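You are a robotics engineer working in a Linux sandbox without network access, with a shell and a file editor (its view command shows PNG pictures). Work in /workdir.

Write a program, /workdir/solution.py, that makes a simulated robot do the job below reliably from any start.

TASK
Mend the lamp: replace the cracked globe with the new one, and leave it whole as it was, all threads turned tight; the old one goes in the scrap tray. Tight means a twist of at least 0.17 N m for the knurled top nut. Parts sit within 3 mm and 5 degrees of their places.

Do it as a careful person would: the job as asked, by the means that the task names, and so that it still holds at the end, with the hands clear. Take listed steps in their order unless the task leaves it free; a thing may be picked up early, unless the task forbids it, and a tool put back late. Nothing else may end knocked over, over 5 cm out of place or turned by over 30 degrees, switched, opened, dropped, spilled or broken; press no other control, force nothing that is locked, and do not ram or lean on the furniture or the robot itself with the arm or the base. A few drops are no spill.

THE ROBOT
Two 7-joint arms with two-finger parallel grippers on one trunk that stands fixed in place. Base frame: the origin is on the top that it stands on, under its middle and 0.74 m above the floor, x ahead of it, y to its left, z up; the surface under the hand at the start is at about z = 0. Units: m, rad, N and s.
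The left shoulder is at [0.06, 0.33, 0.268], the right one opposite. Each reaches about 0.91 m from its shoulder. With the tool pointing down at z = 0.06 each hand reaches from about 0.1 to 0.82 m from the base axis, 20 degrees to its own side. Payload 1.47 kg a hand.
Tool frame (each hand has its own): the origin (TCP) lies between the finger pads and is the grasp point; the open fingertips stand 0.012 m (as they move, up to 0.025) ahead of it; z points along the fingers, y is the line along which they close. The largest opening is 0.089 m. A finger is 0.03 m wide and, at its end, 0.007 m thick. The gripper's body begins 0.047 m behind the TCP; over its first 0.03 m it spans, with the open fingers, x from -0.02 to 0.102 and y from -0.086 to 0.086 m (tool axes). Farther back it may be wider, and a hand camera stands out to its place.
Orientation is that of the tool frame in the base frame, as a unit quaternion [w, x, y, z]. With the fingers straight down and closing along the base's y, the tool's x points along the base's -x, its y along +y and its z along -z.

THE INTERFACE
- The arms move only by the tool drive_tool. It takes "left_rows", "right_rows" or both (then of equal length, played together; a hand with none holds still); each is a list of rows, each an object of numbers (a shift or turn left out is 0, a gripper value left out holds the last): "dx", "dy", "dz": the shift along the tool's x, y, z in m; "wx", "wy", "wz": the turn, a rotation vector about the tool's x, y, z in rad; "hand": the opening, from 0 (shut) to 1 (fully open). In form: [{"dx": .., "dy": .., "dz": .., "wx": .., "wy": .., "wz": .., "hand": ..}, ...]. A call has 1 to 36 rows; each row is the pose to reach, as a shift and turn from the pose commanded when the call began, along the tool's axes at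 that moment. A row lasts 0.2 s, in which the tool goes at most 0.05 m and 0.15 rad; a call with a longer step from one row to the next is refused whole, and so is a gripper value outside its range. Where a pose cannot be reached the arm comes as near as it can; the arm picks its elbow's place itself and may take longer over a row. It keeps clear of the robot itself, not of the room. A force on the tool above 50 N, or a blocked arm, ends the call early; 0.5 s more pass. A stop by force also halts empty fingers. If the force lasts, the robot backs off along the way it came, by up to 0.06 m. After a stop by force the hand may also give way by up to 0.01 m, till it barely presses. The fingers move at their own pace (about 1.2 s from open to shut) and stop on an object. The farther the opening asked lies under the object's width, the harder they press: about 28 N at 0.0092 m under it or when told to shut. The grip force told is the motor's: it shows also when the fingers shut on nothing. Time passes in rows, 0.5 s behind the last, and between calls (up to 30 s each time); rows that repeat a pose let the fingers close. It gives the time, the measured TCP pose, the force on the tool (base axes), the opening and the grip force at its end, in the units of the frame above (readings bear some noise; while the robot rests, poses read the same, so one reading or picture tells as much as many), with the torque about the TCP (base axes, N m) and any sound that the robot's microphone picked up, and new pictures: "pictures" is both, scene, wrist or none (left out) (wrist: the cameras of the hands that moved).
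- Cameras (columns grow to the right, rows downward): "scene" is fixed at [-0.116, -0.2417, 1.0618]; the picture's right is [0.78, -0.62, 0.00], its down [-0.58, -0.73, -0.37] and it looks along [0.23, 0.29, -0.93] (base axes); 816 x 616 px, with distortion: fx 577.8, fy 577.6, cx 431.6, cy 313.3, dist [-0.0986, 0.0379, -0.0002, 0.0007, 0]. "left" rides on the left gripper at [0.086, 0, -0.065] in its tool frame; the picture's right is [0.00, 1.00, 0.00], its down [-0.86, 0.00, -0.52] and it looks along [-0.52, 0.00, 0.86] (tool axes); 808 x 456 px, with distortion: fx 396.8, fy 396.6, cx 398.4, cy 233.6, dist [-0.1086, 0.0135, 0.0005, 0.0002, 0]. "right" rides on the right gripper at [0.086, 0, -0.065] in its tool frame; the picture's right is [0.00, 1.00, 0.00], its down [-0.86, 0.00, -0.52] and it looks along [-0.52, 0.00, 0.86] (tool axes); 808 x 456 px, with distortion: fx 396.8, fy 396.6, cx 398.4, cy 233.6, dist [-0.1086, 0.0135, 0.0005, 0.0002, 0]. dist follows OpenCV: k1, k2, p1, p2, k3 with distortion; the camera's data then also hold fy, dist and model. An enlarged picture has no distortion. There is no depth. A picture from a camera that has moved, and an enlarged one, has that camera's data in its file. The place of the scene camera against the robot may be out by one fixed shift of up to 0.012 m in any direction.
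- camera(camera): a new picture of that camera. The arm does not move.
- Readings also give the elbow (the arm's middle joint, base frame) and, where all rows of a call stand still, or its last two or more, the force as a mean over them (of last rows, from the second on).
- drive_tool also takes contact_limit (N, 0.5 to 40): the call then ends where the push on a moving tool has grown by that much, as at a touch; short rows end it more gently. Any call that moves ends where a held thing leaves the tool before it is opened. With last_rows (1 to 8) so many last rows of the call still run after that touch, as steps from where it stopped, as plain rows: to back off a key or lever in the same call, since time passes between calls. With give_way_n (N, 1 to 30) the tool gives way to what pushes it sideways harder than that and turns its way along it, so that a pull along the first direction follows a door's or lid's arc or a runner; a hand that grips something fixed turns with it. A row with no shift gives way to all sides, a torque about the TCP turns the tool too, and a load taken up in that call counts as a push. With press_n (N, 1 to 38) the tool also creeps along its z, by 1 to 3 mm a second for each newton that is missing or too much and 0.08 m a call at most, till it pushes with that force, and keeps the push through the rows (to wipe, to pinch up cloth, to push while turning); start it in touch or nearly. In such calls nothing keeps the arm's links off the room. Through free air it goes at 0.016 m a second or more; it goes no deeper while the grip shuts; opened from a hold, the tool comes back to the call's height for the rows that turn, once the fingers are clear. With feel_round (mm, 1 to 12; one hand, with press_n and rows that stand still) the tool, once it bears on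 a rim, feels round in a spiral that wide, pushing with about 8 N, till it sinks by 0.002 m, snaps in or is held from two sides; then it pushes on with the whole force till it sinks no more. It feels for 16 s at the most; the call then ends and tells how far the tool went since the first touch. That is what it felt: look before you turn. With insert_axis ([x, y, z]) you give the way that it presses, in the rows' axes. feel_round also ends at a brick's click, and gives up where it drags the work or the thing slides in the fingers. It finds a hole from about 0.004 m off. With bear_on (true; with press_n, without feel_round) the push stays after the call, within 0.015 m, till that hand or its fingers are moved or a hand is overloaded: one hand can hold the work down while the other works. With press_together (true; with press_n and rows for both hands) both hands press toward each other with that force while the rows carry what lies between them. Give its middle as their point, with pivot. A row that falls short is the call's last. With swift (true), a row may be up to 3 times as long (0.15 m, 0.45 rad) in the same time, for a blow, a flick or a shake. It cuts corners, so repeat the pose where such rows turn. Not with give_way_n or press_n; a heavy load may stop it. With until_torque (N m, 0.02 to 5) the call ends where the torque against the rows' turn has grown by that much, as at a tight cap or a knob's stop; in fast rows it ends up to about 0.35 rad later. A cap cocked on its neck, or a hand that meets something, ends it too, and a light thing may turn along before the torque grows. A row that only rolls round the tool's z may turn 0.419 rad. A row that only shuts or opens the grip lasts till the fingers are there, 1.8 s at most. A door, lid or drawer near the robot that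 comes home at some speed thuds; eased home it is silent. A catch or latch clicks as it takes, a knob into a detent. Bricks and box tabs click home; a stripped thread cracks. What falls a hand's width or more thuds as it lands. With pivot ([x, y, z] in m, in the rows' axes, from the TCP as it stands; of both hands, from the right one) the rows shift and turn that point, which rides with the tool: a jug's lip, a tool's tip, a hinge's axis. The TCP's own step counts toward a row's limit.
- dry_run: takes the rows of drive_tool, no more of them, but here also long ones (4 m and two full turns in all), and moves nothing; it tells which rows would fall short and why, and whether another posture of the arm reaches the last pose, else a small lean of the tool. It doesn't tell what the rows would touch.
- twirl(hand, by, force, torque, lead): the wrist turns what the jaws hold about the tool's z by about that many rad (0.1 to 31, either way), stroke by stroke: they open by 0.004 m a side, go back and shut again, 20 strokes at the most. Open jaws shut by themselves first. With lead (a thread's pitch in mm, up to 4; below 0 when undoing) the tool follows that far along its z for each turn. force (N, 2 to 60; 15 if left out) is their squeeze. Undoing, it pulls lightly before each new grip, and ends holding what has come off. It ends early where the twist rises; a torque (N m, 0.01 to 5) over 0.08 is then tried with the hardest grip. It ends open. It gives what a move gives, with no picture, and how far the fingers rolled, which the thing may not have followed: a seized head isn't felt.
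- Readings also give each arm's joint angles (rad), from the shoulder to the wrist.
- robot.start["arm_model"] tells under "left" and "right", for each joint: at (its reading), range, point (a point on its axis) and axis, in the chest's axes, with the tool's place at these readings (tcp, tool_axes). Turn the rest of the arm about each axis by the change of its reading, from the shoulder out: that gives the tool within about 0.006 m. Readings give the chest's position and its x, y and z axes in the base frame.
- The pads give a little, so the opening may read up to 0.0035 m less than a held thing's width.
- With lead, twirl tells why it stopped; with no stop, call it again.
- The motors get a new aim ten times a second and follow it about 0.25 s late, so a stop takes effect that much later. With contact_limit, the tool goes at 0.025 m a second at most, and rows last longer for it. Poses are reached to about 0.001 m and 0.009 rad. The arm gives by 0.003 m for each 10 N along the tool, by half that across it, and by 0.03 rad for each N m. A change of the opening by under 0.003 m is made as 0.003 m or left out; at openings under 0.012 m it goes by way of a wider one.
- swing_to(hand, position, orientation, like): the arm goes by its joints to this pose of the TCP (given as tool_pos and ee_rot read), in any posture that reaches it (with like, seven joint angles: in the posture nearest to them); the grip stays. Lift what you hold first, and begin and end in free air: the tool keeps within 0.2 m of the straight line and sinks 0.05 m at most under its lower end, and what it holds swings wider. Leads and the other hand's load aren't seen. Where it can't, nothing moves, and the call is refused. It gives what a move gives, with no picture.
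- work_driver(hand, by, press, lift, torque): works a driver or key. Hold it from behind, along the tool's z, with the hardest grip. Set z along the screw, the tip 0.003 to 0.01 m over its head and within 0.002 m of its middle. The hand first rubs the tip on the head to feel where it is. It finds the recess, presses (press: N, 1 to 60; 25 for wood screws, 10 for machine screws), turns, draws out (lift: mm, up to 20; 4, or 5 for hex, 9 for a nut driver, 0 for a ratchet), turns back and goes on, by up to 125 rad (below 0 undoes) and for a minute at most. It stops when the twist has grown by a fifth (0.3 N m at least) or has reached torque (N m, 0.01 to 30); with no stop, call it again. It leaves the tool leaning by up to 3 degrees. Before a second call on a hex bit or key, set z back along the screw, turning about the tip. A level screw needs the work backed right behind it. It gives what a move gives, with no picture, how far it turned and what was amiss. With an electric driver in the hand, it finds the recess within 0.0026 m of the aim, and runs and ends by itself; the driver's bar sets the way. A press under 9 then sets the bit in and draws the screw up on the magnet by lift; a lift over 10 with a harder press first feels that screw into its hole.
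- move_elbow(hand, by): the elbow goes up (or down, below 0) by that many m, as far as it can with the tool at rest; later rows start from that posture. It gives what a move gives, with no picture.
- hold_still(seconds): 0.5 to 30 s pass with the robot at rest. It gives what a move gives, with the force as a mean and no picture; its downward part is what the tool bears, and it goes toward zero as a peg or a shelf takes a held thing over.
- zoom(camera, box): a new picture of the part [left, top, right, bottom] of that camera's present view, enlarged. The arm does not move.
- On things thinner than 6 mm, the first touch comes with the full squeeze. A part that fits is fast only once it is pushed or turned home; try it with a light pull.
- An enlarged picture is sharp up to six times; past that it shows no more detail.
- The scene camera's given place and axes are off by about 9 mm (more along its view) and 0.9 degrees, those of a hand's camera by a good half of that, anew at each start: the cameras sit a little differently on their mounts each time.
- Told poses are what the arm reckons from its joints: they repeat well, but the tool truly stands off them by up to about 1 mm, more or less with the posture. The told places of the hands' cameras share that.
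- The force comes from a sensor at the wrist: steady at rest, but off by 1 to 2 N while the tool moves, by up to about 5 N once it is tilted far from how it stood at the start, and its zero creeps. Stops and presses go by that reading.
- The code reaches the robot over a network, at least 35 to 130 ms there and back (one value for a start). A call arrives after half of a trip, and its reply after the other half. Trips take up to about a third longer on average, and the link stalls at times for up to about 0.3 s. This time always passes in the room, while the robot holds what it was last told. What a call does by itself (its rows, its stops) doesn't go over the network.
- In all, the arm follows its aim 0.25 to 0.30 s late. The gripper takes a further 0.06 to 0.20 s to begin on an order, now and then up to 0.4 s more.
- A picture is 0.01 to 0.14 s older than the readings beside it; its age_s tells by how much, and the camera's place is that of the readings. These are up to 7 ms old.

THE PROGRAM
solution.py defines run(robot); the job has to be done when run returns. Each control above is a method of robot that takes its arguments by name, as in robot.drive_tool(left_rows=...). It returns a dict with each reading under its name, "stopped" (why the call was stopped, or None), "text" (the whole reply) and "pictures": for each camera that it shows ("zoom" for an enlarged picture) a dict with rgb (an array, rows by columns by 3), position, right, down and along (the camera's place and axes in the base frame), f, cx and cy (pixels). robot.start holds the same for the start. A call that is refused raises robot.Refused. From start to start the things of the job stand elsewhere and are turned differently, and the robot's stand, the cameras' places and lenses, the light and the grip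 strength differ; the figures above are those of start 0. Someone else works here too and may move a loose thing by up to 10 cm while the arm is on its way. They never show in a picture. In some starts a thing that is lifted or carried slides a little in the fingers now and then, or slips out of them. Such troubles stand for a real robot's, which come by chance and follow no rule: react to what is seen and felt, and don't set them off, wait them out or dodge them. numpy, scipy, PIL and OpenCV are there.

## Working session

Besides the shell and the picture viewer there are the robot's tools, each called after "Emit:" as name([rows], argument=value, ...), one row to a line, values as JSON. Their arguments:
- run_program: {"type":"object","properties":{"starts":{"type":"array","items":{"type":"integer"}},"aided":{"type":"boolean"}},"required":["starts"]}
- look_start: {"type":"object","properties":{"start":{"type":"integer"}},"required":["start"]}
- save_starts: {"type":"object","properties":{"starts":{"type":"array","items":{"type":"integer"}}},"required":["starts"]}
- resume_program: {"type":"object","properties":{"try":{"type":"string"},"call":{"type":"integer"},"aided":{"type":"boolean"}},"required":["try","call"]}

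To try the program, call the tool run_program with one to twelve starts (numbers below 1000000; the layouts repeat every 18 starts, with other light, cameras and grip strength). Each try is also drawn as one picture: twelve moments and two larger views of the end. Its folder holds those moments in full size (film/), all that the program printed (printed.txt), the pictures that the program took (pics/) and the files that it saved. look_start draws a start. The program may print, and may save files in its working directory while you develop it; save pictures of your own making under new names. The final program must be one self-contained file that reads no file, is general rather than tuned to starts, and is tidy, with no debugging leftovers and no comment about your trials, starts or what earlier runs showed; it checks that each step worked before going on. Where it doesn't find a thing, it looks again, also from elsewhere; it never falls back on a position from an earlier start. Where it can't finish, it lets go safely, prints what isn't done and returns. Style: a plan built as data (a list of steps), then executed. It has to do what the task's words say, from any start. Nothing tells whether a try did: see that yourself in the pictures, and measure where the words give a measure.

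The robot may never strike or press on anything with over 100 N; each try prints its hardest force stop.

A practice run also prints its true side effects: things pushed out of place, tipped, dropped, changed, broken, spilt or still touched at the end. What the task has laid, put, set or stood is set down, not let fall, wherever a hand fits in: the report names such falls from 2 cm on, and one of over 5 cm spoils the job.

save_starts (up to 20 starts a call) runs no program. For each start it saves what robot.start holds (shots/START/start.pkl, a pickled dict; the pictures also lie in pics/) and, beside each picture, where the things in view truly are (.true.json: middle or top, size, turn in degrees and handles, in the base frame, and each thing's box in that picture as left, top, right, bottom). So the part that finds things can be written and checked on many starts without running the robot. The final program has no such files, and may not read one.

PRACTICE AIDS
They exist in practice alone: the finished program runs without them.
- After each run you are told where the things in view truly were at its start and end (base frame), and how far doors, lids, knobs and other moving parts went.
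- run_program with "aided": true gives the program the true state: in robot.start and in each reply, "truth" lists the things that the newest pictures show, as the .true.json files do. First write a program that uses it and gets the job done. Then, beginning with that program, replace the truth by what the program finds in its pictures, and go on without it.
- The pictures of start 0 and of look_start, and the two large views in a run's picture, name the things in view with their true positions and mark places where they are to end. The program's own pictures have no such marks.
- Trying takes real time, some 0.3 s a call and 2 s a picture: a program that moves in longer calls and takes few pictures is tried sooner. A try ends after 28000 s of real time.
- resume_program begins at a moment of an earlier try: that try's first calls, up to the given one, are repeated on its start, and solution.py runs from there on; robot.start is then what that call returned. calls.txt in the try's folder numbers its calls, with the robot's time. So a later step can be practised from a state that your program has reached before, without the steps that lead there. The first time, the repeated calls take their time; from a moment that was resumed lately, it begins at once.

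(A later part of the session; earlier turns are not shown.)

```bash
cd /workdir && cat src/j_work.py
```

```text
PROBES = [(0, 0), (0, 0), *(0.0016 * CIRCLE[[0, 10, 7, 17, 13, 3]]), *(0.0032 * CIRCLE[[0, 10, 5, 15, 2, 12, 8, 18]])]
TIGHT, TIGHT_ENOUGH = 0.32, 0.23
STROKE = np.pi / 2  # a quarter turn: each new grip then centres the nut where the last one could not
STROKE_PRESS = 0.002  # bearing down this far keeps the loose lamp from sliding
NUT_CLEAR = 0.035  # the opening at which the fingers pass round the nut
LEAD = THREAD_PITCH / (2 * np.pi)
WHOLE_THREAD = (THREAD_START - PARTS['top nut'].seat) / LEAD


class Job(Workshop):
    """The steps of the plan. Each can be begun again after a trouble, and goes on from how things stand."""

    def __init__(self, robot):
        super().__init__(robot)
        self.undone, self.push, self.last_arm = 0.0, 13.0, None
        self.spots, self.bad_spots = {}, []

    # ---- steps

    def survey(self):
        for name in ('lamp', 'tray', 'new globe'):
            if name not in self.things:
                self.hunt(name, [view for _, view in self.views])
        self.map_room()
        if not self.mounts:
            station = min((self.lamp_station(arm, 'top nut') for arm in self.arms), key=lambda s: s.cost)
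            self.travel(station)
            self.last_arm = station.arm
            self.sight(station.arm, 'lamp')
        self.set_scene_camera()

    def carry(self, name, goal):
        arm = next((arm for arm in self.arms if arm.load == name), None)
        if arm is None:
            if name not in self.stack and name not in self.things:
                self.hunt(name, self.look_round(name))
            if goal == 'tray' and name in self.things and apart(self.things[name].foot, self.things['tray'].foot) < 0.04:
                return
            station = self.station_to_take(name, goal)
            arm = self.last_arm = station.arm
            self.take(station, name)
        if goal == 'bench':
            return self.set_aside([arm])
        station = self.goal_station(arm, name, goal)
        if station.cost > 150 + self.goal_station(self.other(arm), name, goal).cost:
            self.set_aside([arm, self.other(arm)])
            raise Moved(f'the {name} is handed over')
        self.travel(station)
        if goal == 'tray':
            self.put_in_tray(arm)
        else:
            self.put_on_lamp(arm)

    def loosen(self):
        twists = self.wrench(-0.08, lambda twists: len(twists) > 7 and max(twists[-3:]) < 0.09)
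        if max(twists[-3:]) > 0.09:
            self.push = min(self.push + 2, 20)
            raise Trouble('the top nut does not come loose')

    def run_down(self):
        if 'top nut' not in self.stack:
            self.carry('top nut', 'lamp')
        arm = self.reach_nut(1)
        axes, stops = arm.aim[1], 0
        while self.undone > -4 and stops < 3:
            rolled = self.stroke(arm, STROKE, STROKE_PRESS, step=0.4 if self.undone > 3.5 else 0.1, until_torque=0.06)
            stops = stops + 1 if rolled < STROKE - 0.1 else 0
            if stops and self.undone < 1.5:
                break
            self.shift_grip(arm, rolled, axes)
        arm.set_jaws(PARTS['top nut'].opening)
        self.rise(arm)
        if self.undone > 7:
            self.take(self.station_to_take('top nut', 'lamp'), 'top nut')
            raise Trouble('the top nut runs stiff, so it is started anew')

    def tighten(self):
        twists = self.wrench(0.06, lambda twists: np.mean(twists[-2:]) > TIGHT or np.sum(np.array(twists) > 0.2) > 7)
        if np.mean(sorted(twists)[-3:]) < TIGHT_ENOUGH:
            self.push = min(self.push + 2, 20)
            raise Trouble('the top nut is not tight yet')

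    def inspect(self):
        for arm in self.arms:
            self.rise(arm)
        view = self.sight(self.last_arm, 'lamp')
        if fit([view], self.things['lamp'], ON_BENCH)[2] < 0.4 or not self.shows_on_lamp(view, 'top nut'):
            raise Trouble('the lamp does not look whole')

    # ---- choosing

    def reluctance(self, station):
        return station.cost + 10 * (station.arm.side not in self.mounts) + 12 * (station.arm is not self.last_arm)

    def hand_with(self, name):
        part = PARTS[name]
        return np.vstack([finger_balls(part.opening), body_balls(part_at(name, part.grip * UP, -UP))])

    def lamp_station(self, arm, name, way=-1, coming_from=None):
        part = PARTS[name]
        least = max(ROD_TIP + part.grip + 0.012, 0.28)
        return self.station(arm, self.things['lamp'].foot, part.seat + part.grip,
                            [TRAVEL_HEIGHT, (TRAVEL_HEIGHT + least) / 2, least], 'lamp',
                            way * STROKE * np.array([2, 1]) if name == 'top nut' else [0.0], self.hand_with(name), coming_from,
                            part.solid.radius * (name not in self.stack))

    def bench_station(self, arm, name, foot, target, coming_from=None):
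        return self.station(arm, foot, foot[2] + PARTS[name].grip, [TRAVEL_HEIGHT, 0.26, 0.18], target, [0.0],
                            self.hand_with(name), coming_from)

    def goal_station(self, arm, name, goal, coming_from=None):
        if goal == 'lamp':
            return self.lamp_station(arm, name, 1, coming_from)
        return self.bench_station(arm, name, self.things['tray'].foot + TRAY_FLOOR * UP, 'tray', coming_from)

    def station_to_take(self, name, goal):
        """Chooses the arm that takes a part, with an eye to where the part is to go."""
        stations = [self.lamp_station(arm, name) if name in self.stack
                    else self.bench_station(arm, name, self.things[name].foot, name) for arm in self.arms]
        onward = np.zeros(2) if goal == 'bench' else np.array(
            [self.goal_station(s.arm, name, goal, s.postures[0]).cost for s in stations])
        onward = np.minimum(onward, onward[::-1] + 150)
        return stations[np.argmin([self.reluctance(station) for station in stations] + onward)]

    def free_spot(self, name, arms):
        """A place of bare bench for a part, near the lamp and in good reach of the arms."""
        ground, radius = GRID[:, :, 0], PARTS[name].solid.radius
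        taken = list(self.things.values()) + [part_at(*spot) for spot in self.spots.items()]
        clearance = [apart(ground, thing.foot) - thing.radius for thing in taken]
        spare = np.min([self.room.bare] + clearance, 0) - radius
        distance = apart(ground, self.things['lamp'].foot)
        costs = strain(spare, 0.05) + 20 * abs(distance - 0.19) + strain(self.room.trust, 0.08) + BLOCKED * (spare < 0.01)
        for spot in self.bad_spots:
            costs += 30 * (apart(ground, spot) < 0.05)
        for arm in arms:
            costs += 60 * np.maximum(abs(apart(ground, arm.chain.base) - 0.45) - 0.15, 0)
        best = BLOCKED, None
        for _ in range(12):
            cell = np.unravel_index(costs.argmin(), costs.shape)
            if costs[cell] + 4 < best[0]:
                cost = costs[cell] + sum(self.bench_station(arm, name, ground[cell], 'bench').cost for arm in arms)
                best = min(best, (cost, ground[cell]), key=lambda choice: choice[0])
            costs[apart(ground, ground[cell]) < 0.06] += BLOCKED
        if best[1] is None:
            raise Trouble(f'there is no room for the {name}')
        return best[1]

    def set_scene_camera(self):
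        """Corrects the scene camera by the lamp, and places the tray and the new globe better with it."""
        view, lamp = self.look('scene'), self.things['lamp']
        seen = self.matches('lamp', [view], lamp.foot, 0.06)
        if seen:
            shift = view.pixels(seen[0].middle) - view.pixels(lamp.middle)
            self.mounts['scene'] = np.r_[0, 0, 0, shift[1] / view.f, -shift[0] / view.f, 0]
        self.views.append(('scene', view))
        for camera, view in self.views:
            view.remount(self.mounts.get(camera))
        for name in ('tray', 'new globe'):
            seen = self.matches(name, [view for _, view in self.views], self.things[name].foot, 0.09)
            self.things[name] = seen[0] if seen else self.things[name]
        self.map_room()

    # ---- taking

    def take(self, station, name):
        arm, part, on_lamp = station.arm, PARTS[name], name in self.stack
        self.travel(station)
        home = 'lamp' if on_lamp else name
        self.sight(arm, home)
        arm.opening = part.opening
        arm.drive(self.things[home].foot + (on_lamp * part.seat + part.solid.height + 0.04) * UP)
        view = self.sight(arm, home)
        body = self.things[home]
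        if on_lamp:
            body = self.nut_on_lamp() if name == 'top nut' else self.part_on_lamp(view, name)
        self.come_round(arm, name, body)
        if on_lamp and name == 'top nut':
            self.unscrew(arm)
        else:
            arm.shut_on(name)
            if on_lamp and not self.comes_free(arm, part.entry - part.seat + 0.005):
                raise Trouble(f'the {name} does not come off')
        position, axes = arm.pose
        aside = 0 if on_lamp else axes[:, 0] * (axes[:2, 0] @ (body.foot - position)[:2])
        arm.hold(name, part_at(name, position + aside + part.grip * axes[:, 2], -axes[:, 2]))
        if on_lamp:
            self.restack(self.stack[:-1])
        else:
            del self.things[name]
        self.rise(arm)

    def fit_on_lamp(self, view, name, slack):
        """Fits a part at its place on the lamp; returns its body and the share of its lines that were found."""
        foot = self.things['lamp'].foot
        below = lamp_with([other for other in self.stack if other != name], foot)
        return fit([view], part_at(name, foot + PARTS[name].seat * UP), slack, [below], FIRST_FIT[3:])[::2]

    def shows_on_lamp(self, view, name):
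        return self.fit_on_lamp(view, name, [0.002, 0.002, 0.003, 0.02, 0.02, 0])[1] > 0.4

    def part_on_lamp(self, view, name):
        body, found = self.fit_on_lamp(view, name, ON_BENCH / 10)
        return body if found > 0.4 else part_at(name, self.things['lamp'].foot + PARTS[name].seat * UP)

    def nut_on_lamp(self):
        height = min(PARTS['top nut'].seat + LEAD * max(self.undone, 0), THREAD_START)
        return part_at('top nut', self.things['lamp'].foot + height * UP)

    def come_round(self, arm, name, body):
        """Lowers the open fingers round a part."""
        arm.opening, grasp = PARTS[name].opening, body.foot + PARTS[name].grip * UP
        if arm.aim[0][2] > grasp[2] + 0.04 or apart(arm.aim[0], grasp) > 0.002:
            arm.drive(grasp + 0.03 * UP)
        if arm.drive(grasp, step=0.005, contact_limit=5):
            raise Trouble(f'the fingers met something on their way round the {name}')

    def comes_free(self, arm, way=0.012):
        """Pulls lightly at the gripped part, and goes back if the lamp holds it."""
        height = arm.pose[0][2]
        if not arm.rise_to(height + way, step=way / 10, contact_limit=7 + max(arm.reading('ft_force')[2], 0) / 2):
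            return True
        arm.rise_to(height)
        return False

    # ---- the nut

    def reach_nut(self, way):
        """Brings open fingers round the nut on the lamp, to turn it that way; returns the arm."""
        station = min((self.lamp_station(arm, 'top nut', way) for arm in self.arms), key=self.reluctance)
        arm = self.last_arm = station.arm
        self.travel(station)
        self.sight(arm, 'lamp')
        arm.opening = PARTS['top nut'].opening
        arm.drive(self.nut_on_lamp().foot + 0.06 * UP)
        self.sight(arm, 'lamp')
        self.come_round(arm, 'top nut', self.nut_on_lamp())
        return arm

    def face_flats(self, arm, way):
        """Feels the eight-sided nut's width at three rolls, and turns the fingers to where it is least."""
        widths = []
        for _ in range(3):
            arm.shut_on('top nut')
            widths.append(arm.width)
            arm.set_jaws(NUT_CLEAR)
            arm.roll(way * np.pi / 12)
        phase = np.angle(-np.dot(widths, np.exp(2j * np.pi * np.arange(3) / 3))) % (2 * np.pi) / 8
        arm.roll(way * (phase - np.pi / 4))

    def wrench(self, step, enough):
        """Turns the nut in small steps till the twists read are enough or the fingers ride up, and returns them.
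        The hand bears straight down meanwhile, so that the loose lamp neither tips nor turns along."""
        way = np.sign(step)
        arm = self.reach_nut(way)
        self.face_flats(arm, way)
        force, torque, twists = arm.reading('ft_force'), arm.reading('ft_torque')[2], [0.0]
        arm.shut_on('top nut')
        width = arm.width
        for share in (0, 0.4, 0.8, 1, 1, 1):
            arm.bear(force + share * self.push * UP)
        while len(twists) < 30 and not enough(twists) and arm.width < width + 0.0007:
            arm.bear(force + self.push * UP, step)
            self.undone, width = self.undone - step, min(width, arm.width)
            twists.append(way * (arm.reading('ft_torque')[2] - torque))
        for share in (0.3, 0, 0):
            arm.bear(force + share * self.push * UP)
        arm.set_jaws(PARTS['top nut'].opening)
        arm.aim = arm.pose
        self.rise(arm)
        return twists

    def stroke(self, arm, angle, press, **options):
        """Grips the nut and turns it along its thread; returns how far the hand rolled."""
        arm.shut_on('top nut')
        axes = arm.pose[1]
        arm.roll(angle, LEAD * angle + press, **options)
        rolled = roll_between(axes, arm.pose[1])
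        self.undone -= rolled
        return rolled

    def shift_grip(self, arm, rolled, axes):
        """Lets the nut go after a stroke, and rolls the hand back to these axes."""
        grasp = self.nut_on_lamp().foot + PARTS['top nut'].grip * UP
        arm.set_jaws(NUT_CLEAR)
        arm.roll(-rolled, arm.aim[0][2] - grasp[2])
        arm.settle(grasp, axes)

    def unscrew(self, arm):
        """Turns the loosened nut till it is off its thread, and ends holding it."""
        axes = arm.aim[1]
        while self.undone < WHOLE_THREAD + 9:
            near_end = self.undone > WHOLE_THREAD - STROKE - 1
            rolled = self.stroke(arm, -STROKE, -0.0005 if near_end else STROKE_PRESS)
            if near_end and self.comes_free(arm):
                self.undone = WHOLE_THREAD
                return
            self.shift_grip(arm, rolled, axes)
            if rolled > -STROKE / 2:
                raise Trouble('the wrist does not roll')
        self.undone = WHOLE_THREAD
        raise Trouble('the top nut does not come off')

    def start_thread(self, arm):
        """Turns the nut, which lies on the rod, till its thread holds."""
        arm.roll(STROKE, pauses=2, step=0.3, press_n=4, until_torque=0.08)
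        if self.comes_free(arm):
            arm.hold(self.stack[-1], part_at('top nut', arm.pose[0] - PARTS['top nut'].grip * UP))
            self.restack(self.stack[:-1])
            raise Trouble('the thread did not take the top nut')
        self.undone = WHOLE_THREAD - STROKE

    # ---- putting

    def see_load(self, arm, view):
        """Measures how the part sits in the fingers."""
        thought, axes = arm.holding, arm.pose[1]
        body, _, found = fit([view], thought, [0.0005, 0.0015, 0.001, 0, 0, 0], (), FIRST_FIT[3:], axes=axes)
        slid, _, slid_found = fit([view], thought, [0.004, 0.0015, 0.006, 0.005, 0.06, 0], (), FIRST_FIT, axes=axes)
        change = max(np.linalg.norm(slid.foot - thought.foot) / 0.0018, np.linalg.norm(slid.axis - thought.axis) / 0.03)
        if change > 1 and slid_found > found + 0.15:
            body, found = slid, slid_found
        if found > 0.35:
            arm.hold(arm.load, body)

    def bring_load(self, arm, foot, **options):
        """Moves the hand so that the held part stands upright with its foot there."""
        axes = arm.aim[1]
        lean = np.cross(axes @ arm.held.axis, UP)
        axes = turned(lean) @ axes if np.linalg.norm(lean) > 0.02 else axes
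        return arm.drive(foot + arm.held.height / 2 * UP - axes @ arm.held.middle, axes, **options)

    def lower_load(self, arm, foot, entry):
        """Lowers the held part till it touches; returns how far it then stands above the foot given."""
        if not self.bring_load(arm, np.r_[foot[:2], entry + 0.005], step=0.005, contact_limit=5):
            if not self.bring_load(arm, foot - 0.01 * UP, step=0.002, contact_limit=3.5):
                return -np.inf
        return arm.holding.foot[2] - foot[2]

    def stand_on(self, arm, foot):
        """Sets the held part down on a level place, feeling its way from above anything that could stand there."""
        name = arm.load
        self.bring_load(arm, foot + 0.09 * UP)
        if not -0.008 < self.lower_load(arm, foot, foot[2]) < 0.012:
            raise Trouble(f'the {name} does not come to stand where it should')
        self.things[name], arm.load = part_at(name, np.r_[arm.holding.foot[:2], foot[2]]), None
        arm.set_jaws(PARTS[name].opening)
        self.rise(arm)

    def set_aside(self, arms):
        """Stands the first arm's part on the bench, where the arms reach it. Larger parts choose their places first."""
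        arm = arms[0]
        for name in self.stack[1:] + [arm.load]:
            if name not in self.spots:
                self.spots[name] = self.free_spot(name, arms)
        spot = self.spots.pop(arm.load)
        self.bad_spots.append(spot)
        self.travel(self.bench_station(arm, arm.load, spot, 'bench'))
        self.see_load(arm, self.look(arm.side, arm.holding))
        self.stand_on(arm, spot)
        self.bad_spots.pop()

    def put_in_tray(self, arm):
        view = self.look(arm.side, self.things['tray'])
        self.see_load(arm, view)
        self.sight(arm, 'tray', view)
        name = arm.load
        self.stand_on(arm, self.things['tray'].foot + TRAY_FLOOR * UP)
        view = self.look(arm.side, self.things[name])
        if fit([view], self.things[name], ON_BENCH)[2] < 0.3:
            for stray in self.matches(name, [view], self.things[name].foot, 0.2)[:1]:
                self.things[name] = stray
                raise Moved(f'the {name} stands beside the tray')

    def put_on_lamp(self, arm):
        name = arm.load
        part, top = PARTS[name], arm.aim[0][2]
        seat = THREAD_START if name == 'top nut' else part.seat
        hover = min(ROD_TIP + 0.02, top - part.grip)
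        self.bring_load(arm, self.things['lamp'].foot + hover * UP - part.solid.radius * arm.aim[1][:, 0])
        view = self.look(arm.side, self.things['lamp'])
        self.see_load(arm, view)
        self.sight(arm, 'lamp', view)
        centre = self.things['lamp'].foot
        self.bring_load(arm, centre + hover * UP)
        for probe in PROBES:
            foot = centre + np.r_[probe, seat]
            if self.lower_load(arm, foot, part.entry) > part.leeway:
                arm.roll(0.0, pauses=8, press_n=6)
            if arm.holding.foot[2] - seat < part.leeway:
                break
            arm.rise_to(arm.pose[0][2] + 0.005)
            self.see_load(arm, self.look(arm.side, arm.holding))
        else:
            raise Trouble(f'the {name} does not go onto the lamp')
        arm.load = None
        self.restack(self.stack + [name])
        if name == 'top nut':
            self.start_thread(arm)
        arm.set_jaws(part.opening)
        self.rise(arm)

    # ---- after a trouble

    def recover(self):
        self.spots.clear()
        for arm in self.arms:
            lost = arm.has_lost and (arm.gripped != 'top nut' or self.undone > WHOLE_THREAD - 2)
            if lost:
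                arm.load = None
                self.restack([name for name in self.stack if name != arm.gripped])
                self.things.pop(arm.gripped, None)
            with suppress(Trouble):
                if not arm.load and arm.opening == 0:
                    arm.set_jaws(max(PARTS[arm.gripped].opening, min(arm.width + 0.01, FULL_OPENING)))
                self.rise(arm)
                if lost:
                    self.find_lost(arm, arm.gripped)

    def find_lost(self, arm, name):
        """A part that has left the fingers is sought under the hand: on the bench, or back on the lamp."""
        if apart(arm.pose[0], self.things['lamp'].foot) > 0.09:
            self.things[name] = part_at(name, arm.pose[0] * [1, 1, 0])
        elif self.shows_on_lamp(self.sight(arm, 'lamp'), name):
            self.restack(self.stack + [name])

    def let_go(self):
        """Sets down what the hands still hold: on a free place, or else where they are."""
        for arm in self.arms:
            if arm.load:
                attempt(self, 'let go', Job.set_aside, [arm])
            if arm.load:
                with suppress(Trouble):
                    arm.rise_to(0.02, step=0.01, contact_limit=4)
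                    arm.load = None
                    arm.set_jaws(FULL_OPENING)
                    self.rise(arm)


PLAN = [
    ('find the lamp, the scrap tray and the new globe', Job.survey),
    ('loosen the top nut', Job.loosen),
    ('unscrew the top nut and set it aside', Job.carry, 'top nut', 'bench'),
    ('set the cowl aside', Job.carry, 'cowl', 'bench'),
    ('set the shade aside', Job.carry, 'shade', 'bench'),
    ('put the cracked globe in the scrap tray', Job.carry, 'cracked globe', 'tray'),
    ('fit the new globe', Job.carry, 'new globe', 'lamp'),
    ('put the shade back', Job.carry, 'shade', 'lamp'),
    ('put the cowl back', Job.carry, 'cowl', 'lamp'),
    ('start the top nut on its thread', Job.carry, 'top nut', 'lamp'),
    ('run the top nut down', Job.run_down),
    ('turn the top nut tight', Job.tighten),
    ('take the hands clear and look the lamp over', Job.inspect),
]


def attempt(job, title, step, *arguments):
    """Does a step, beginning it anew after each trouble; tells whether it got done."""
    for _ in range(10):
        try:
            step(job, *arguments)
            return True
        except Trouble as trouble:
            print(f'{title}: {trouble}')
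            job.recover()
    return False


def run(robot):
    job = Job(robot)
    for number, entry in enumerate(PLAN):
        if not attempt(job, *entry):
            job.let_go()
            print('Not done:', '; '.join(title for title, *_ in PLAN[number:]))
            return
    print('The lamp is mended.')
```

```bash
cd /workdir && cat src/e_chain.py src/f_room.py src/g_route.py
```

```text
# ---------------------------------------------------------------- the arm's build

def balls(a, b, radius):
    """Balls (x, y, z, radius) that fill a capsule."""
    count = int(np.ceil(np.linalg.norm(np.subtract(b, a)) / max(0.9 * radius, 0.012))) + 1
    return np.c_[np.linspace(a, b, count), np.full(count, radius)]


# Capsules of the right arm with all joints at zero, from its base: (link, end, end, radius). The left is its mirror.
LINKS = [(0, (0, 0, .03), (0, 0, .16), .057), (1, (0, 0, .21), (0, 0, .268), .052),
         (2, (0, .078, .268), (0, .078, .38), .05), (2, (0, .03, .385), (0, 0, .45), .05),
         (3, (.015, 0, .5), (.052, 0, .56), .048), (4, (.052, -.058, .56), (-.025, -.058, .645), .045),
         (4, (-.025, 0, .65), (-.025, 0, .77), .043), (5, (-.025, -.03, .8), (-.025, -.06, .84), .035),
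         (5, (-.025, -.055, .87), (-.025, -.055, .905), .038), (6, (-.025, 0, .903), (-.06, 0, .903), .044),
         (6, (-.101, 0, .89), (-.101, 0, .99), .043)]
# The gripper's body, knuckles, side box and camera, in the tool frame.
GRIPPER = np.vstack([balls((0, -.022, -.115), (0, .022, -.115), .036), balls((0, -.028, -.08), (0, .028, -.08), .03),
                     balls((0, -.066, -.06), (0, .066, -.06), .021), balls((-.04, 0, -.12), (-.04, 0, -.095), .023),
                     balls((.055, 0, -.087), (.088, 0, -.072), .019)])
MAST = np.vstack([balls((0, 0, .02), (0, 0, .06), .047), balls((.04, 0, .1), (-.08, 0, .1), .032),
                  balls((0, 0, .13), (-.115, 0, .55), .024), balls((-.12, 0, .58), (-.16, 0, .78), .035),
                  balls((-.14, -.03, .85), (-.14, .03, .85), .06)])


def finger_balls(width):
    tip = fingertip(width)
    return np.array([(x, side * (width / 2 + out), tip - back, radius) for side in (-1, 1) for x in (-0.008, 0.008)
                     for out, back, radius in ((0.004, 0.008, 0.008), (0.007, 0.024, 0.01), (0.012, 0.043, 0.014))])


def body_balls(body):
    """Balls that about fill a small body."""
    radius = min(0.45 * body.radius, body.height / 2)
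    heights = np.linspace(radius, body.height - radius, 3)
    centres = body.rings([body.radius - 0.8 * radius] * 3, heights)[:, ::3].reshape(-1, 3)
    return np.c_[centres, np.full(len(centres), radius)]


class Chain:
    """One arm's kinematics, for many postures at a time."""

    def __init__(self, start, side):
        model = start['arm_model'][side]
        chest, origin = np.array(start['chest axes'], float).T, np.array(start['chest position'], float)
        self.at, self.limits = np.array(model['at'], float), np.array(model['range'], float).T
        self.points, self.axes = np.array(model['point']) @ chest.T + origin, unit(np.array(model['axis']) @ chest.T)
        self.tcp, self.tool = chest @ model['tcp'] + origin, chest @ np.array(model['tool_axes']).T
        self.base, self.sense = self.points[0] * [1, 1, 0], np.sign(self.axes[0, 2])
        self.skews = np.cross(np.eye(3), self.axes[:, None])
        turns, shifts = self.frames(np.zeros((1, 7)))
        parts = [(link, balls(a, b, radius)) for link, a, b, radius in LINKS]
        self.link = np.concatenate([[link] * len(part) for link, part in parts])
        self.balls = np.vstack([part for _, part in parts])
        placed = self.balls[:, :3] * [1, self.sense, 1] + self.base - shifts[0, self.link]
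        self.balls[:, :3] = np.einsum('bji,bj->bi', turns[0, self.link], placed)

    def frames(self, q):
        """Turn and shift of each link from where it stood in the model."""
        angle = (q - self.at)[..., None, None]
        own = np.eye(3) + np.sin(angle) * self.skews + (1 - np.cos(angle)) * (self.skews @ self.skews)
        turns, shifts = [np.tile(np.eye(3), (len(q), 1, 1))], [np.zeros((len(q), 3))]
        for i, point in enumerate(self.points):
            turns.append(turns[-1] @ own[:, i])
            shifts.append(shifts[-1] + (turns[-2] - turns[-1]) @ point)
        return np.stack(turns, 1), np.stack(shifts, 1)

    def pose(self, q):
        turns, shifts = self.frames(q)
        return turns[:, 7] @ self.tcp + shifts[:, 7], turns[:, 7] @ self.tool

    def bulk(self, q, extra):
        """Centres and radii of the balls of the arm, the gripper and the extra ones (tool frame), and their links."""
        turns, shifts = self.frames(q)
        hand = np.vstack([GRIPPER, extra])
        points = np.vstack([self.balls[:, :3], self.tcp + hand[:, :3] @ self.tool.T])
        link = np.r_[self.link, [7] * len(hand)]
        return np.einsum('nbij,bj->nbi', turns[:, link], points) + shifts[:, link], np.r_[self.balls[:, 3], hand[:, 3]], link

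    def motion(self, q):
        """The tool's place and axes, and how each joint shifts and turns it (turns weighed by 0.3 m)."""
        turns, shifts = self.frames(q)
        tcp, tool = turns[:, 7] @ self.tcp + shifts[:, 7], turns[:, 7] @ self.tool
        spins = np.einsum('njab,jb->nja', turns[:, :7], self.axes)
        levers = tcp[:, None] - np.einsum('njab,jb->nja', turns[:, :7], self.points) - shifts[:, :7]
        return tcp, tool, np.concatenate([np.cross(spins, levers), 0.3 * spins], 2)

    def solve(self, q, position, axes, rounds=5, any_roll=False):
        """Moves the postures to a tool pose by the least joint motion; returns them and which have got there."""
        for _ in range(rounds + 1):
            tcp, tool, rates = self.motion(q)
            if any_roll:
                twist = np.cross(tool[..., 2], axes[..., 2])
            else:
                twist = Rotation.from_matrix(axes @ tool.transpose(0, 2, 1)).as_rotvec()
            miss = np.c_[position - tcp, 0.3 * twist]
            step = (rates @ np.linalg.solve(rates.transpose(0, 2, 1) @ rates + 1e-4 * np.eye(6), miss[..., None]))[..., 0]
            q = np.clip(q + step / np.maximum(1, abs(step).max(1, keepdims=True) / 0.5), *self.limits)
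        return q, (np.linalg.norm(miss, axis=1) < 5e-4) & (np.sum(tool[..., 2] * axes[..., 2], -1) > 0.9)

# ---------------------------------------------------------------- the room

CELL = 0.015
GRID = np.stack(np.meshgrid(*(np.arange(low, high, CELL) for low, high in ((-0.7, 1.1), (-1.2, 1.2), (0, 0.31))),
                            indexing='ij'), -1)


def field_at(field, points):
    index = np.moveaxis(points[..., :field.ndim] - GRID[0, 0, 0, :field.ndim], -1, 0) / CELL
    return ndimage.map_coordinates(field, index, order=1, mode='nearest')


def hull_of(points):
    """The cells of the ground that lie in the convex hull of the points."""
    index = np.round((points[:, 1::-1] - GRID[0, 0, 0, 1::-1]) / CELL).astype(np.int32)
    return cv2.fillConvexPoly(np.zeros(GRID.shape[:2], np.uint8), cv2.convexHull(index), 1) > 0


class Room:
    """What the pictures tell of the space over the bench: a ray that ends on wood has met nothing on its way.
    Walls are of wood too, so the ground is trusted only near the things, the places and the robot's points."""

    def __init__(self, views, things, places, robot):
        free, barred = np.zeros((2,) + GRID.shape[:3], bool)
        for view in views:
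            wood, clear = (view.colours[WOOD] > 0.5).astype(np.uint8), view.clear * view.roomy
            wood = cv2.morphologyEx(wood, cv2.MORPH_CLOSE, np.ones((7, 7), np.uint8)) * clear
            unknown = np.ones_like(wood)
            for thing in things:
                for _, points in thing.patches():
                    view.fill(unknown, points, 0)
            pixels, depth = view.pixels(GRID), view.depth(GRID)
            doubt = np.where(depth > 0.05, view.doubt * view.f / np.maximum(depth, 0.05), np.inf)
            inward = [view.sample(cv2.distanceTransform(mask, cv2.DIST_L2, 3), pixels)
                      for mask in (wood, clear - wood, unknown)]
            free |= inward[0] > 0.4 * doubt
            barred |= (inward[1] > 2) & (inward[2] > 1.5 * doubt)
        trusted = np.vstack([places] + [thing.foot for thing in things])
        beyond = [ndimage.distance_transform_edt(~hull_of(x)) * CELL for x in (trusted, np.vstack([trusted, robot]))]
        self.trust = np.maximum(0.16 - beyond[0], 0.08 - beyond[1])
        self.bare = ndimage.distance_transform_edt(free[..., 0]) * CELL - CELL / 2
        bench = hull_of(np.vstack([GRID[self.bare > 0.04][:, 0], trusted]))
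        clutter = barred & ~free
        clutter &= ndimage.binary_opening(clutter[..., 0] & bench, np.ones((3, 3)))[..., None]
        clutter[0, 0, 0] = True
        self.clutter = (ndimage.distance_transform_edt(~clutter) - ndimage.distance_transform_edt(clutter)) * CELL

    def gaps(self, points):
        """How far these points are from the clutter, and from the end of the trusted ground."""
        clutter = field_at(self.clutter, points) + np.maximum(points[..., 2] - GRID[0, 0, -1, 2], 0)
        return clutter, field_at(self.trust, points)

# ---------------------------------------------------------------- planning (costs are in seconds)

BLOCKED = 1000.0
OWN_ROOM, ELBOW_ROOM = 0.26, 0.035  # taken to be free round an arm's base; kept free between the arms


def strain(gap, margin=0.05):
    return 20 * np.maximum(1 - gap / margin, 0) ** 2


def duration(a, b):
    move = abs(a - b)
    return move.max(-1) + 0.4 * move[..., :6].sum(-1)


def ball_gap(centres, radii, others, other_radii):
    """The least gap between two sets of balls, for each posture."""
    square = np.sum(centres ** 2, -1)[..., None] + np.sum(others ** 2, -1)[..., None, :] \
        - 2 * centres @ np.swapaxes(others, -1, -2)
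    return (np.sqrt(np.maximum(square, 0)) - radii[:, None] - other_radii).min((-1, -2))


class Planner:
    """Finds postures and routes for one arm with what it holds (extra: balls in the tool frame).
    Of the rest of the robot, the fixed balls bar the way, and the yielding ones make way at a cost."""

    def __init__(self, chain, extra, room, things, fixed, yielding, shunned):
        self.chain, self.extra, self.room, self.things = chain, extra, room, things
        self.fixed, self.yielding, self.shunned = fixed, yielding, np.reshape(shunned, (-1, 7))

    def crowding(self, q, target=None):
        """What it costs to be in these postures. With a target, the hand may touch that thing and the bench."""
        centres, radii, link = self.chain.bulk(q, self.extra)
        moving, wary = link >= 2, (link >= 2) & ((link < 7) | (target is None))
        fixed, yielding = (ball_gap(centres[:, moving], radii[moving], x[:, :3], x[:, 3]) for x in (self.fixed, self.yielding))
        gaps = [fixed, (centres[:, wary, 2] - radii[wary]).min(1)]
        for outer, inner in ((link == 7, link <= 3), ((link == 5) | (link == 6), link <= 2)):
            gaps.append(ball_gap(centres[:, outer], radii[outer], centres[:, inner], radii[inner]))
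        for name, thing in self.things.items():
            which = wary if name == target else moving
            x, y, z = np.moveaxis(centres[:, which], -1, 0)
            for at_x, at_y, radius, bottom, top in thing.drums():
                aside = np.maximum(np.hypot(x - at_x, y - at_y) - radius, 0)
                gaps.append((np.hypot(aside, z - np.clip(z, bottom, top)) - radii[which]).min(1))
        gap = np.min(gaps, 0)
        clutter, ground = self.room.gaps(centres[:, moving])
        ground = np.maximum(ground, OWN_ROOM - apart(centres[:, moving], self.chain.base))
        clutter, ground = ((x - radii[moving]).min(1) for x in (clutter, ground))
        return BLOCKED * (gap < 0.004) + strain(gap) + strain(clutter) \
            + np.interp(ground, (-0.3, -0.02, 0.03), (60, 22, 0)) + 12 * ramp(yielding, ELBOW_ROOM + 0.02, ELBOW_ROOM)

    def awkwardness(self, q):
        """The cost of working near joint limits, near full stretch, or as in a posture that has failed."""
        spare = np.minimum(q - self.chain.limits[0], self.chain.limits[1] - q).min(1)
        agility = np.linalg.svd(self.chain.motion(q)[2], compute_uv=False)[:, -1]
        return strain(spare, 0.45) + strain(agility, 0.11) + BLOCKED * (agility < 0.025) + self.ill_fame(q)

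    def ill_fame(self, q):
        return 20 * np.sum(abs(q[:, None] - self.shunned).max(2) < 0.35, 1)

    def glide(self, q, position, roll=0.0, target=None):
        """Follows a straight move of the tool, with a roll, from these postures: its cost and the postures on the way."""
        start, axes = self.chain.pose(q)
        count = int(np.ceil(max(np.linalg.norm(position - start, axis=1).max() / 0.06, abs(roll) / 0.5, 1)))
        steps, lost = [q], np.zeros(len(q), bool)
        for share in np.arange(1, count + 1) / count:
            q, reached = self.chain.solve(q, start + share * (position - start), axes @ turned(share * roll * UP))
            steps.append(q)
            lost |= ~reached
        cost = np.max([self.crowding(step, target) + self.awkwardness(step) for step in steps], 0)
        return cost + BLOCKED * lost, np.stack(steps, 1)

    def stations(self, place, low, high, target=None, roll=0.0, aside=0.0):
        """Ways to work up and down over a place, with a roll at the low end and a step aside at the top.
        Returns their costs and their postures (station, step, joint), which run from the top down."""
        chain, bottom = self.chain, np.r_[place[:2], low]
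        seeds = np.random.default_rng(0).uniform(*(0.7 * chain.limits + 0.3 * chain.limits.mean(0)), (160, 7))
        seeds[:, 0] = chain.sense * np.arctan2(*(bottom - chain.base)[1::-1])
        seeds[:60, 1:6] = [-0.3, 0, 2, 0, 1.3] + 0.5 * seeds[:60, 1:6] * [0, 1, 0, 0, 0]
        q, reached = chain.solve(seeds, bottom, DOWNWARD, rounds=30, any_roll=True)
        reached &= (abs(q[:, 4]) < 1.4) & (q[:, 5] > 0)
        if not reached.any():
            return np.array([10 * BLOCKED]), chain.at[None, None]
        q = q[reached] * ([1] * 6 + [0])
        q = q[np.sort(np.unique(np.round(q / 0.3), axis=0, return_index=True)[1])]
        middles = np.arange(-6, 7) * 0.4 * (1 - abs(roll) / 5.5)
        q = (q[:, None] + np.outer(middles, np.eye(7)[6])).reshape(-1, 7)
        cost = self.crowding(q, target) + self.awkwardness(q) + 2 * abs(q[:, [2, 4]]).sum(1)
        q = q[np.argsort(cost)[:130]]
        if roll:
            q = self.glide(q, bottom, -roll / 2, target)[1][:, -1]
        cost, column = self.glide(q, np.r_[place[:2], high], 0.0, target)
        rolling, sweep = self.glide(q, bottom, roll, target)
        top, axes = chain.pose(column[:, -1])
        stepping, step = self.glide(column[:, -1], top - aside * axes[..., 0], 0.0, target)
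        cost = np.max([cost, rolling, stepping], 0) + 0.5 * abs(q[:, [2, 4]]).sum(1)
        return cost, np.concatenate([column[:, ::-1], sweep, step[:, -1:]], 1)

    def hindrance(self, start, goals):
        """How much worse the direct way to each goal is than its ends; bounded, as there may be a way round."""
        ways = np.array([self.crowding(step) for step in np.linspace(start, goals, 9)])
        return np.minimum(ways.max(0) - ways[[0, -1]].max(0), 20)

    def leg_costs(self, starts, goals):
        counts = np.ceil(duration(starts, goals) / 0.16).astype(int) + 1
        q = np.vstack([np.linspace(a, b, n + 2)[1:-1] for a, b, n in zip(starts, goals, counts)])
        cost = np.concatenate([self.crowding(chunk) for chunk in np.array_split(q, len(q) // 150 + 1)])
        lean = 1 + self.chain.pose(q)[1][:, 2, 2]
        cost += self.ill_fame(q) + 60 * lean + BLOCKED * (lean > 0.2)
        return np.array([leg.max() + 0.1 * leg.sum() for leg in np.split(cost, np.cumsum(counts)[:-1])]) \
            + duration(starts, goals) + 1

    def route(self, start, goal):
        """The cheapest way found from one posture to another, as its cost and the postures to go by."""
        best = self.leg_costs(start[None], goal[None])[0], [start, goal]
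        fair = duration(start, goal) + 4 + 2 * self.crowding(np.array([start, goal])).max()
        for spread in (0.3, 0.7):
            if best[0] < fair + 20 * (spread > 0.5):
                break
            chance = np.random.default_rng(len(self.shunned))
            vias = start + np.outer(np.linspace(0, 1, 120), goal - start) + spread * chance.normal(size=(120, 7))
            places = self.chain.pose(vias)[0]
            places[:, 2] = np.clip(places[:, 2], 0.4, 0.55)
            vias[::2] = self.chain.solve(vias[::2], places[::2], DOWNWARD, any_roll=True)[0]
            vias = np.clip(vias, self.chain.limits[0] + 0.15, self.chain.limits[1] - 0.15)
            detour = self.crowding(vias) + 0.5 * self.awkwardness(vias) + duration(start, vias) + duration(vias, goal)
            nodes = np.vstack([start, vias[np.argsort(detour)[:int(12 + 20 * spread)]], goal])
            costs, pairs = np.zeros((len(nodes), len(nodes))), np.triu_indices(len(nodes), 1)
            costs[pairs] = self.leg_costs(nodes[pairs[0]], nodes[pairs[1]])
            total, before = dijkstra(costs, directed=False, indices=len(nodes) - 1, return_predecessors=True)
            order = [0]
            while before[order[-1]] >= 0:
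                order.append(before[order[-1]])
            if total[0] < best[0]:
                best = total[0], list(nodes[order])
        return best
```

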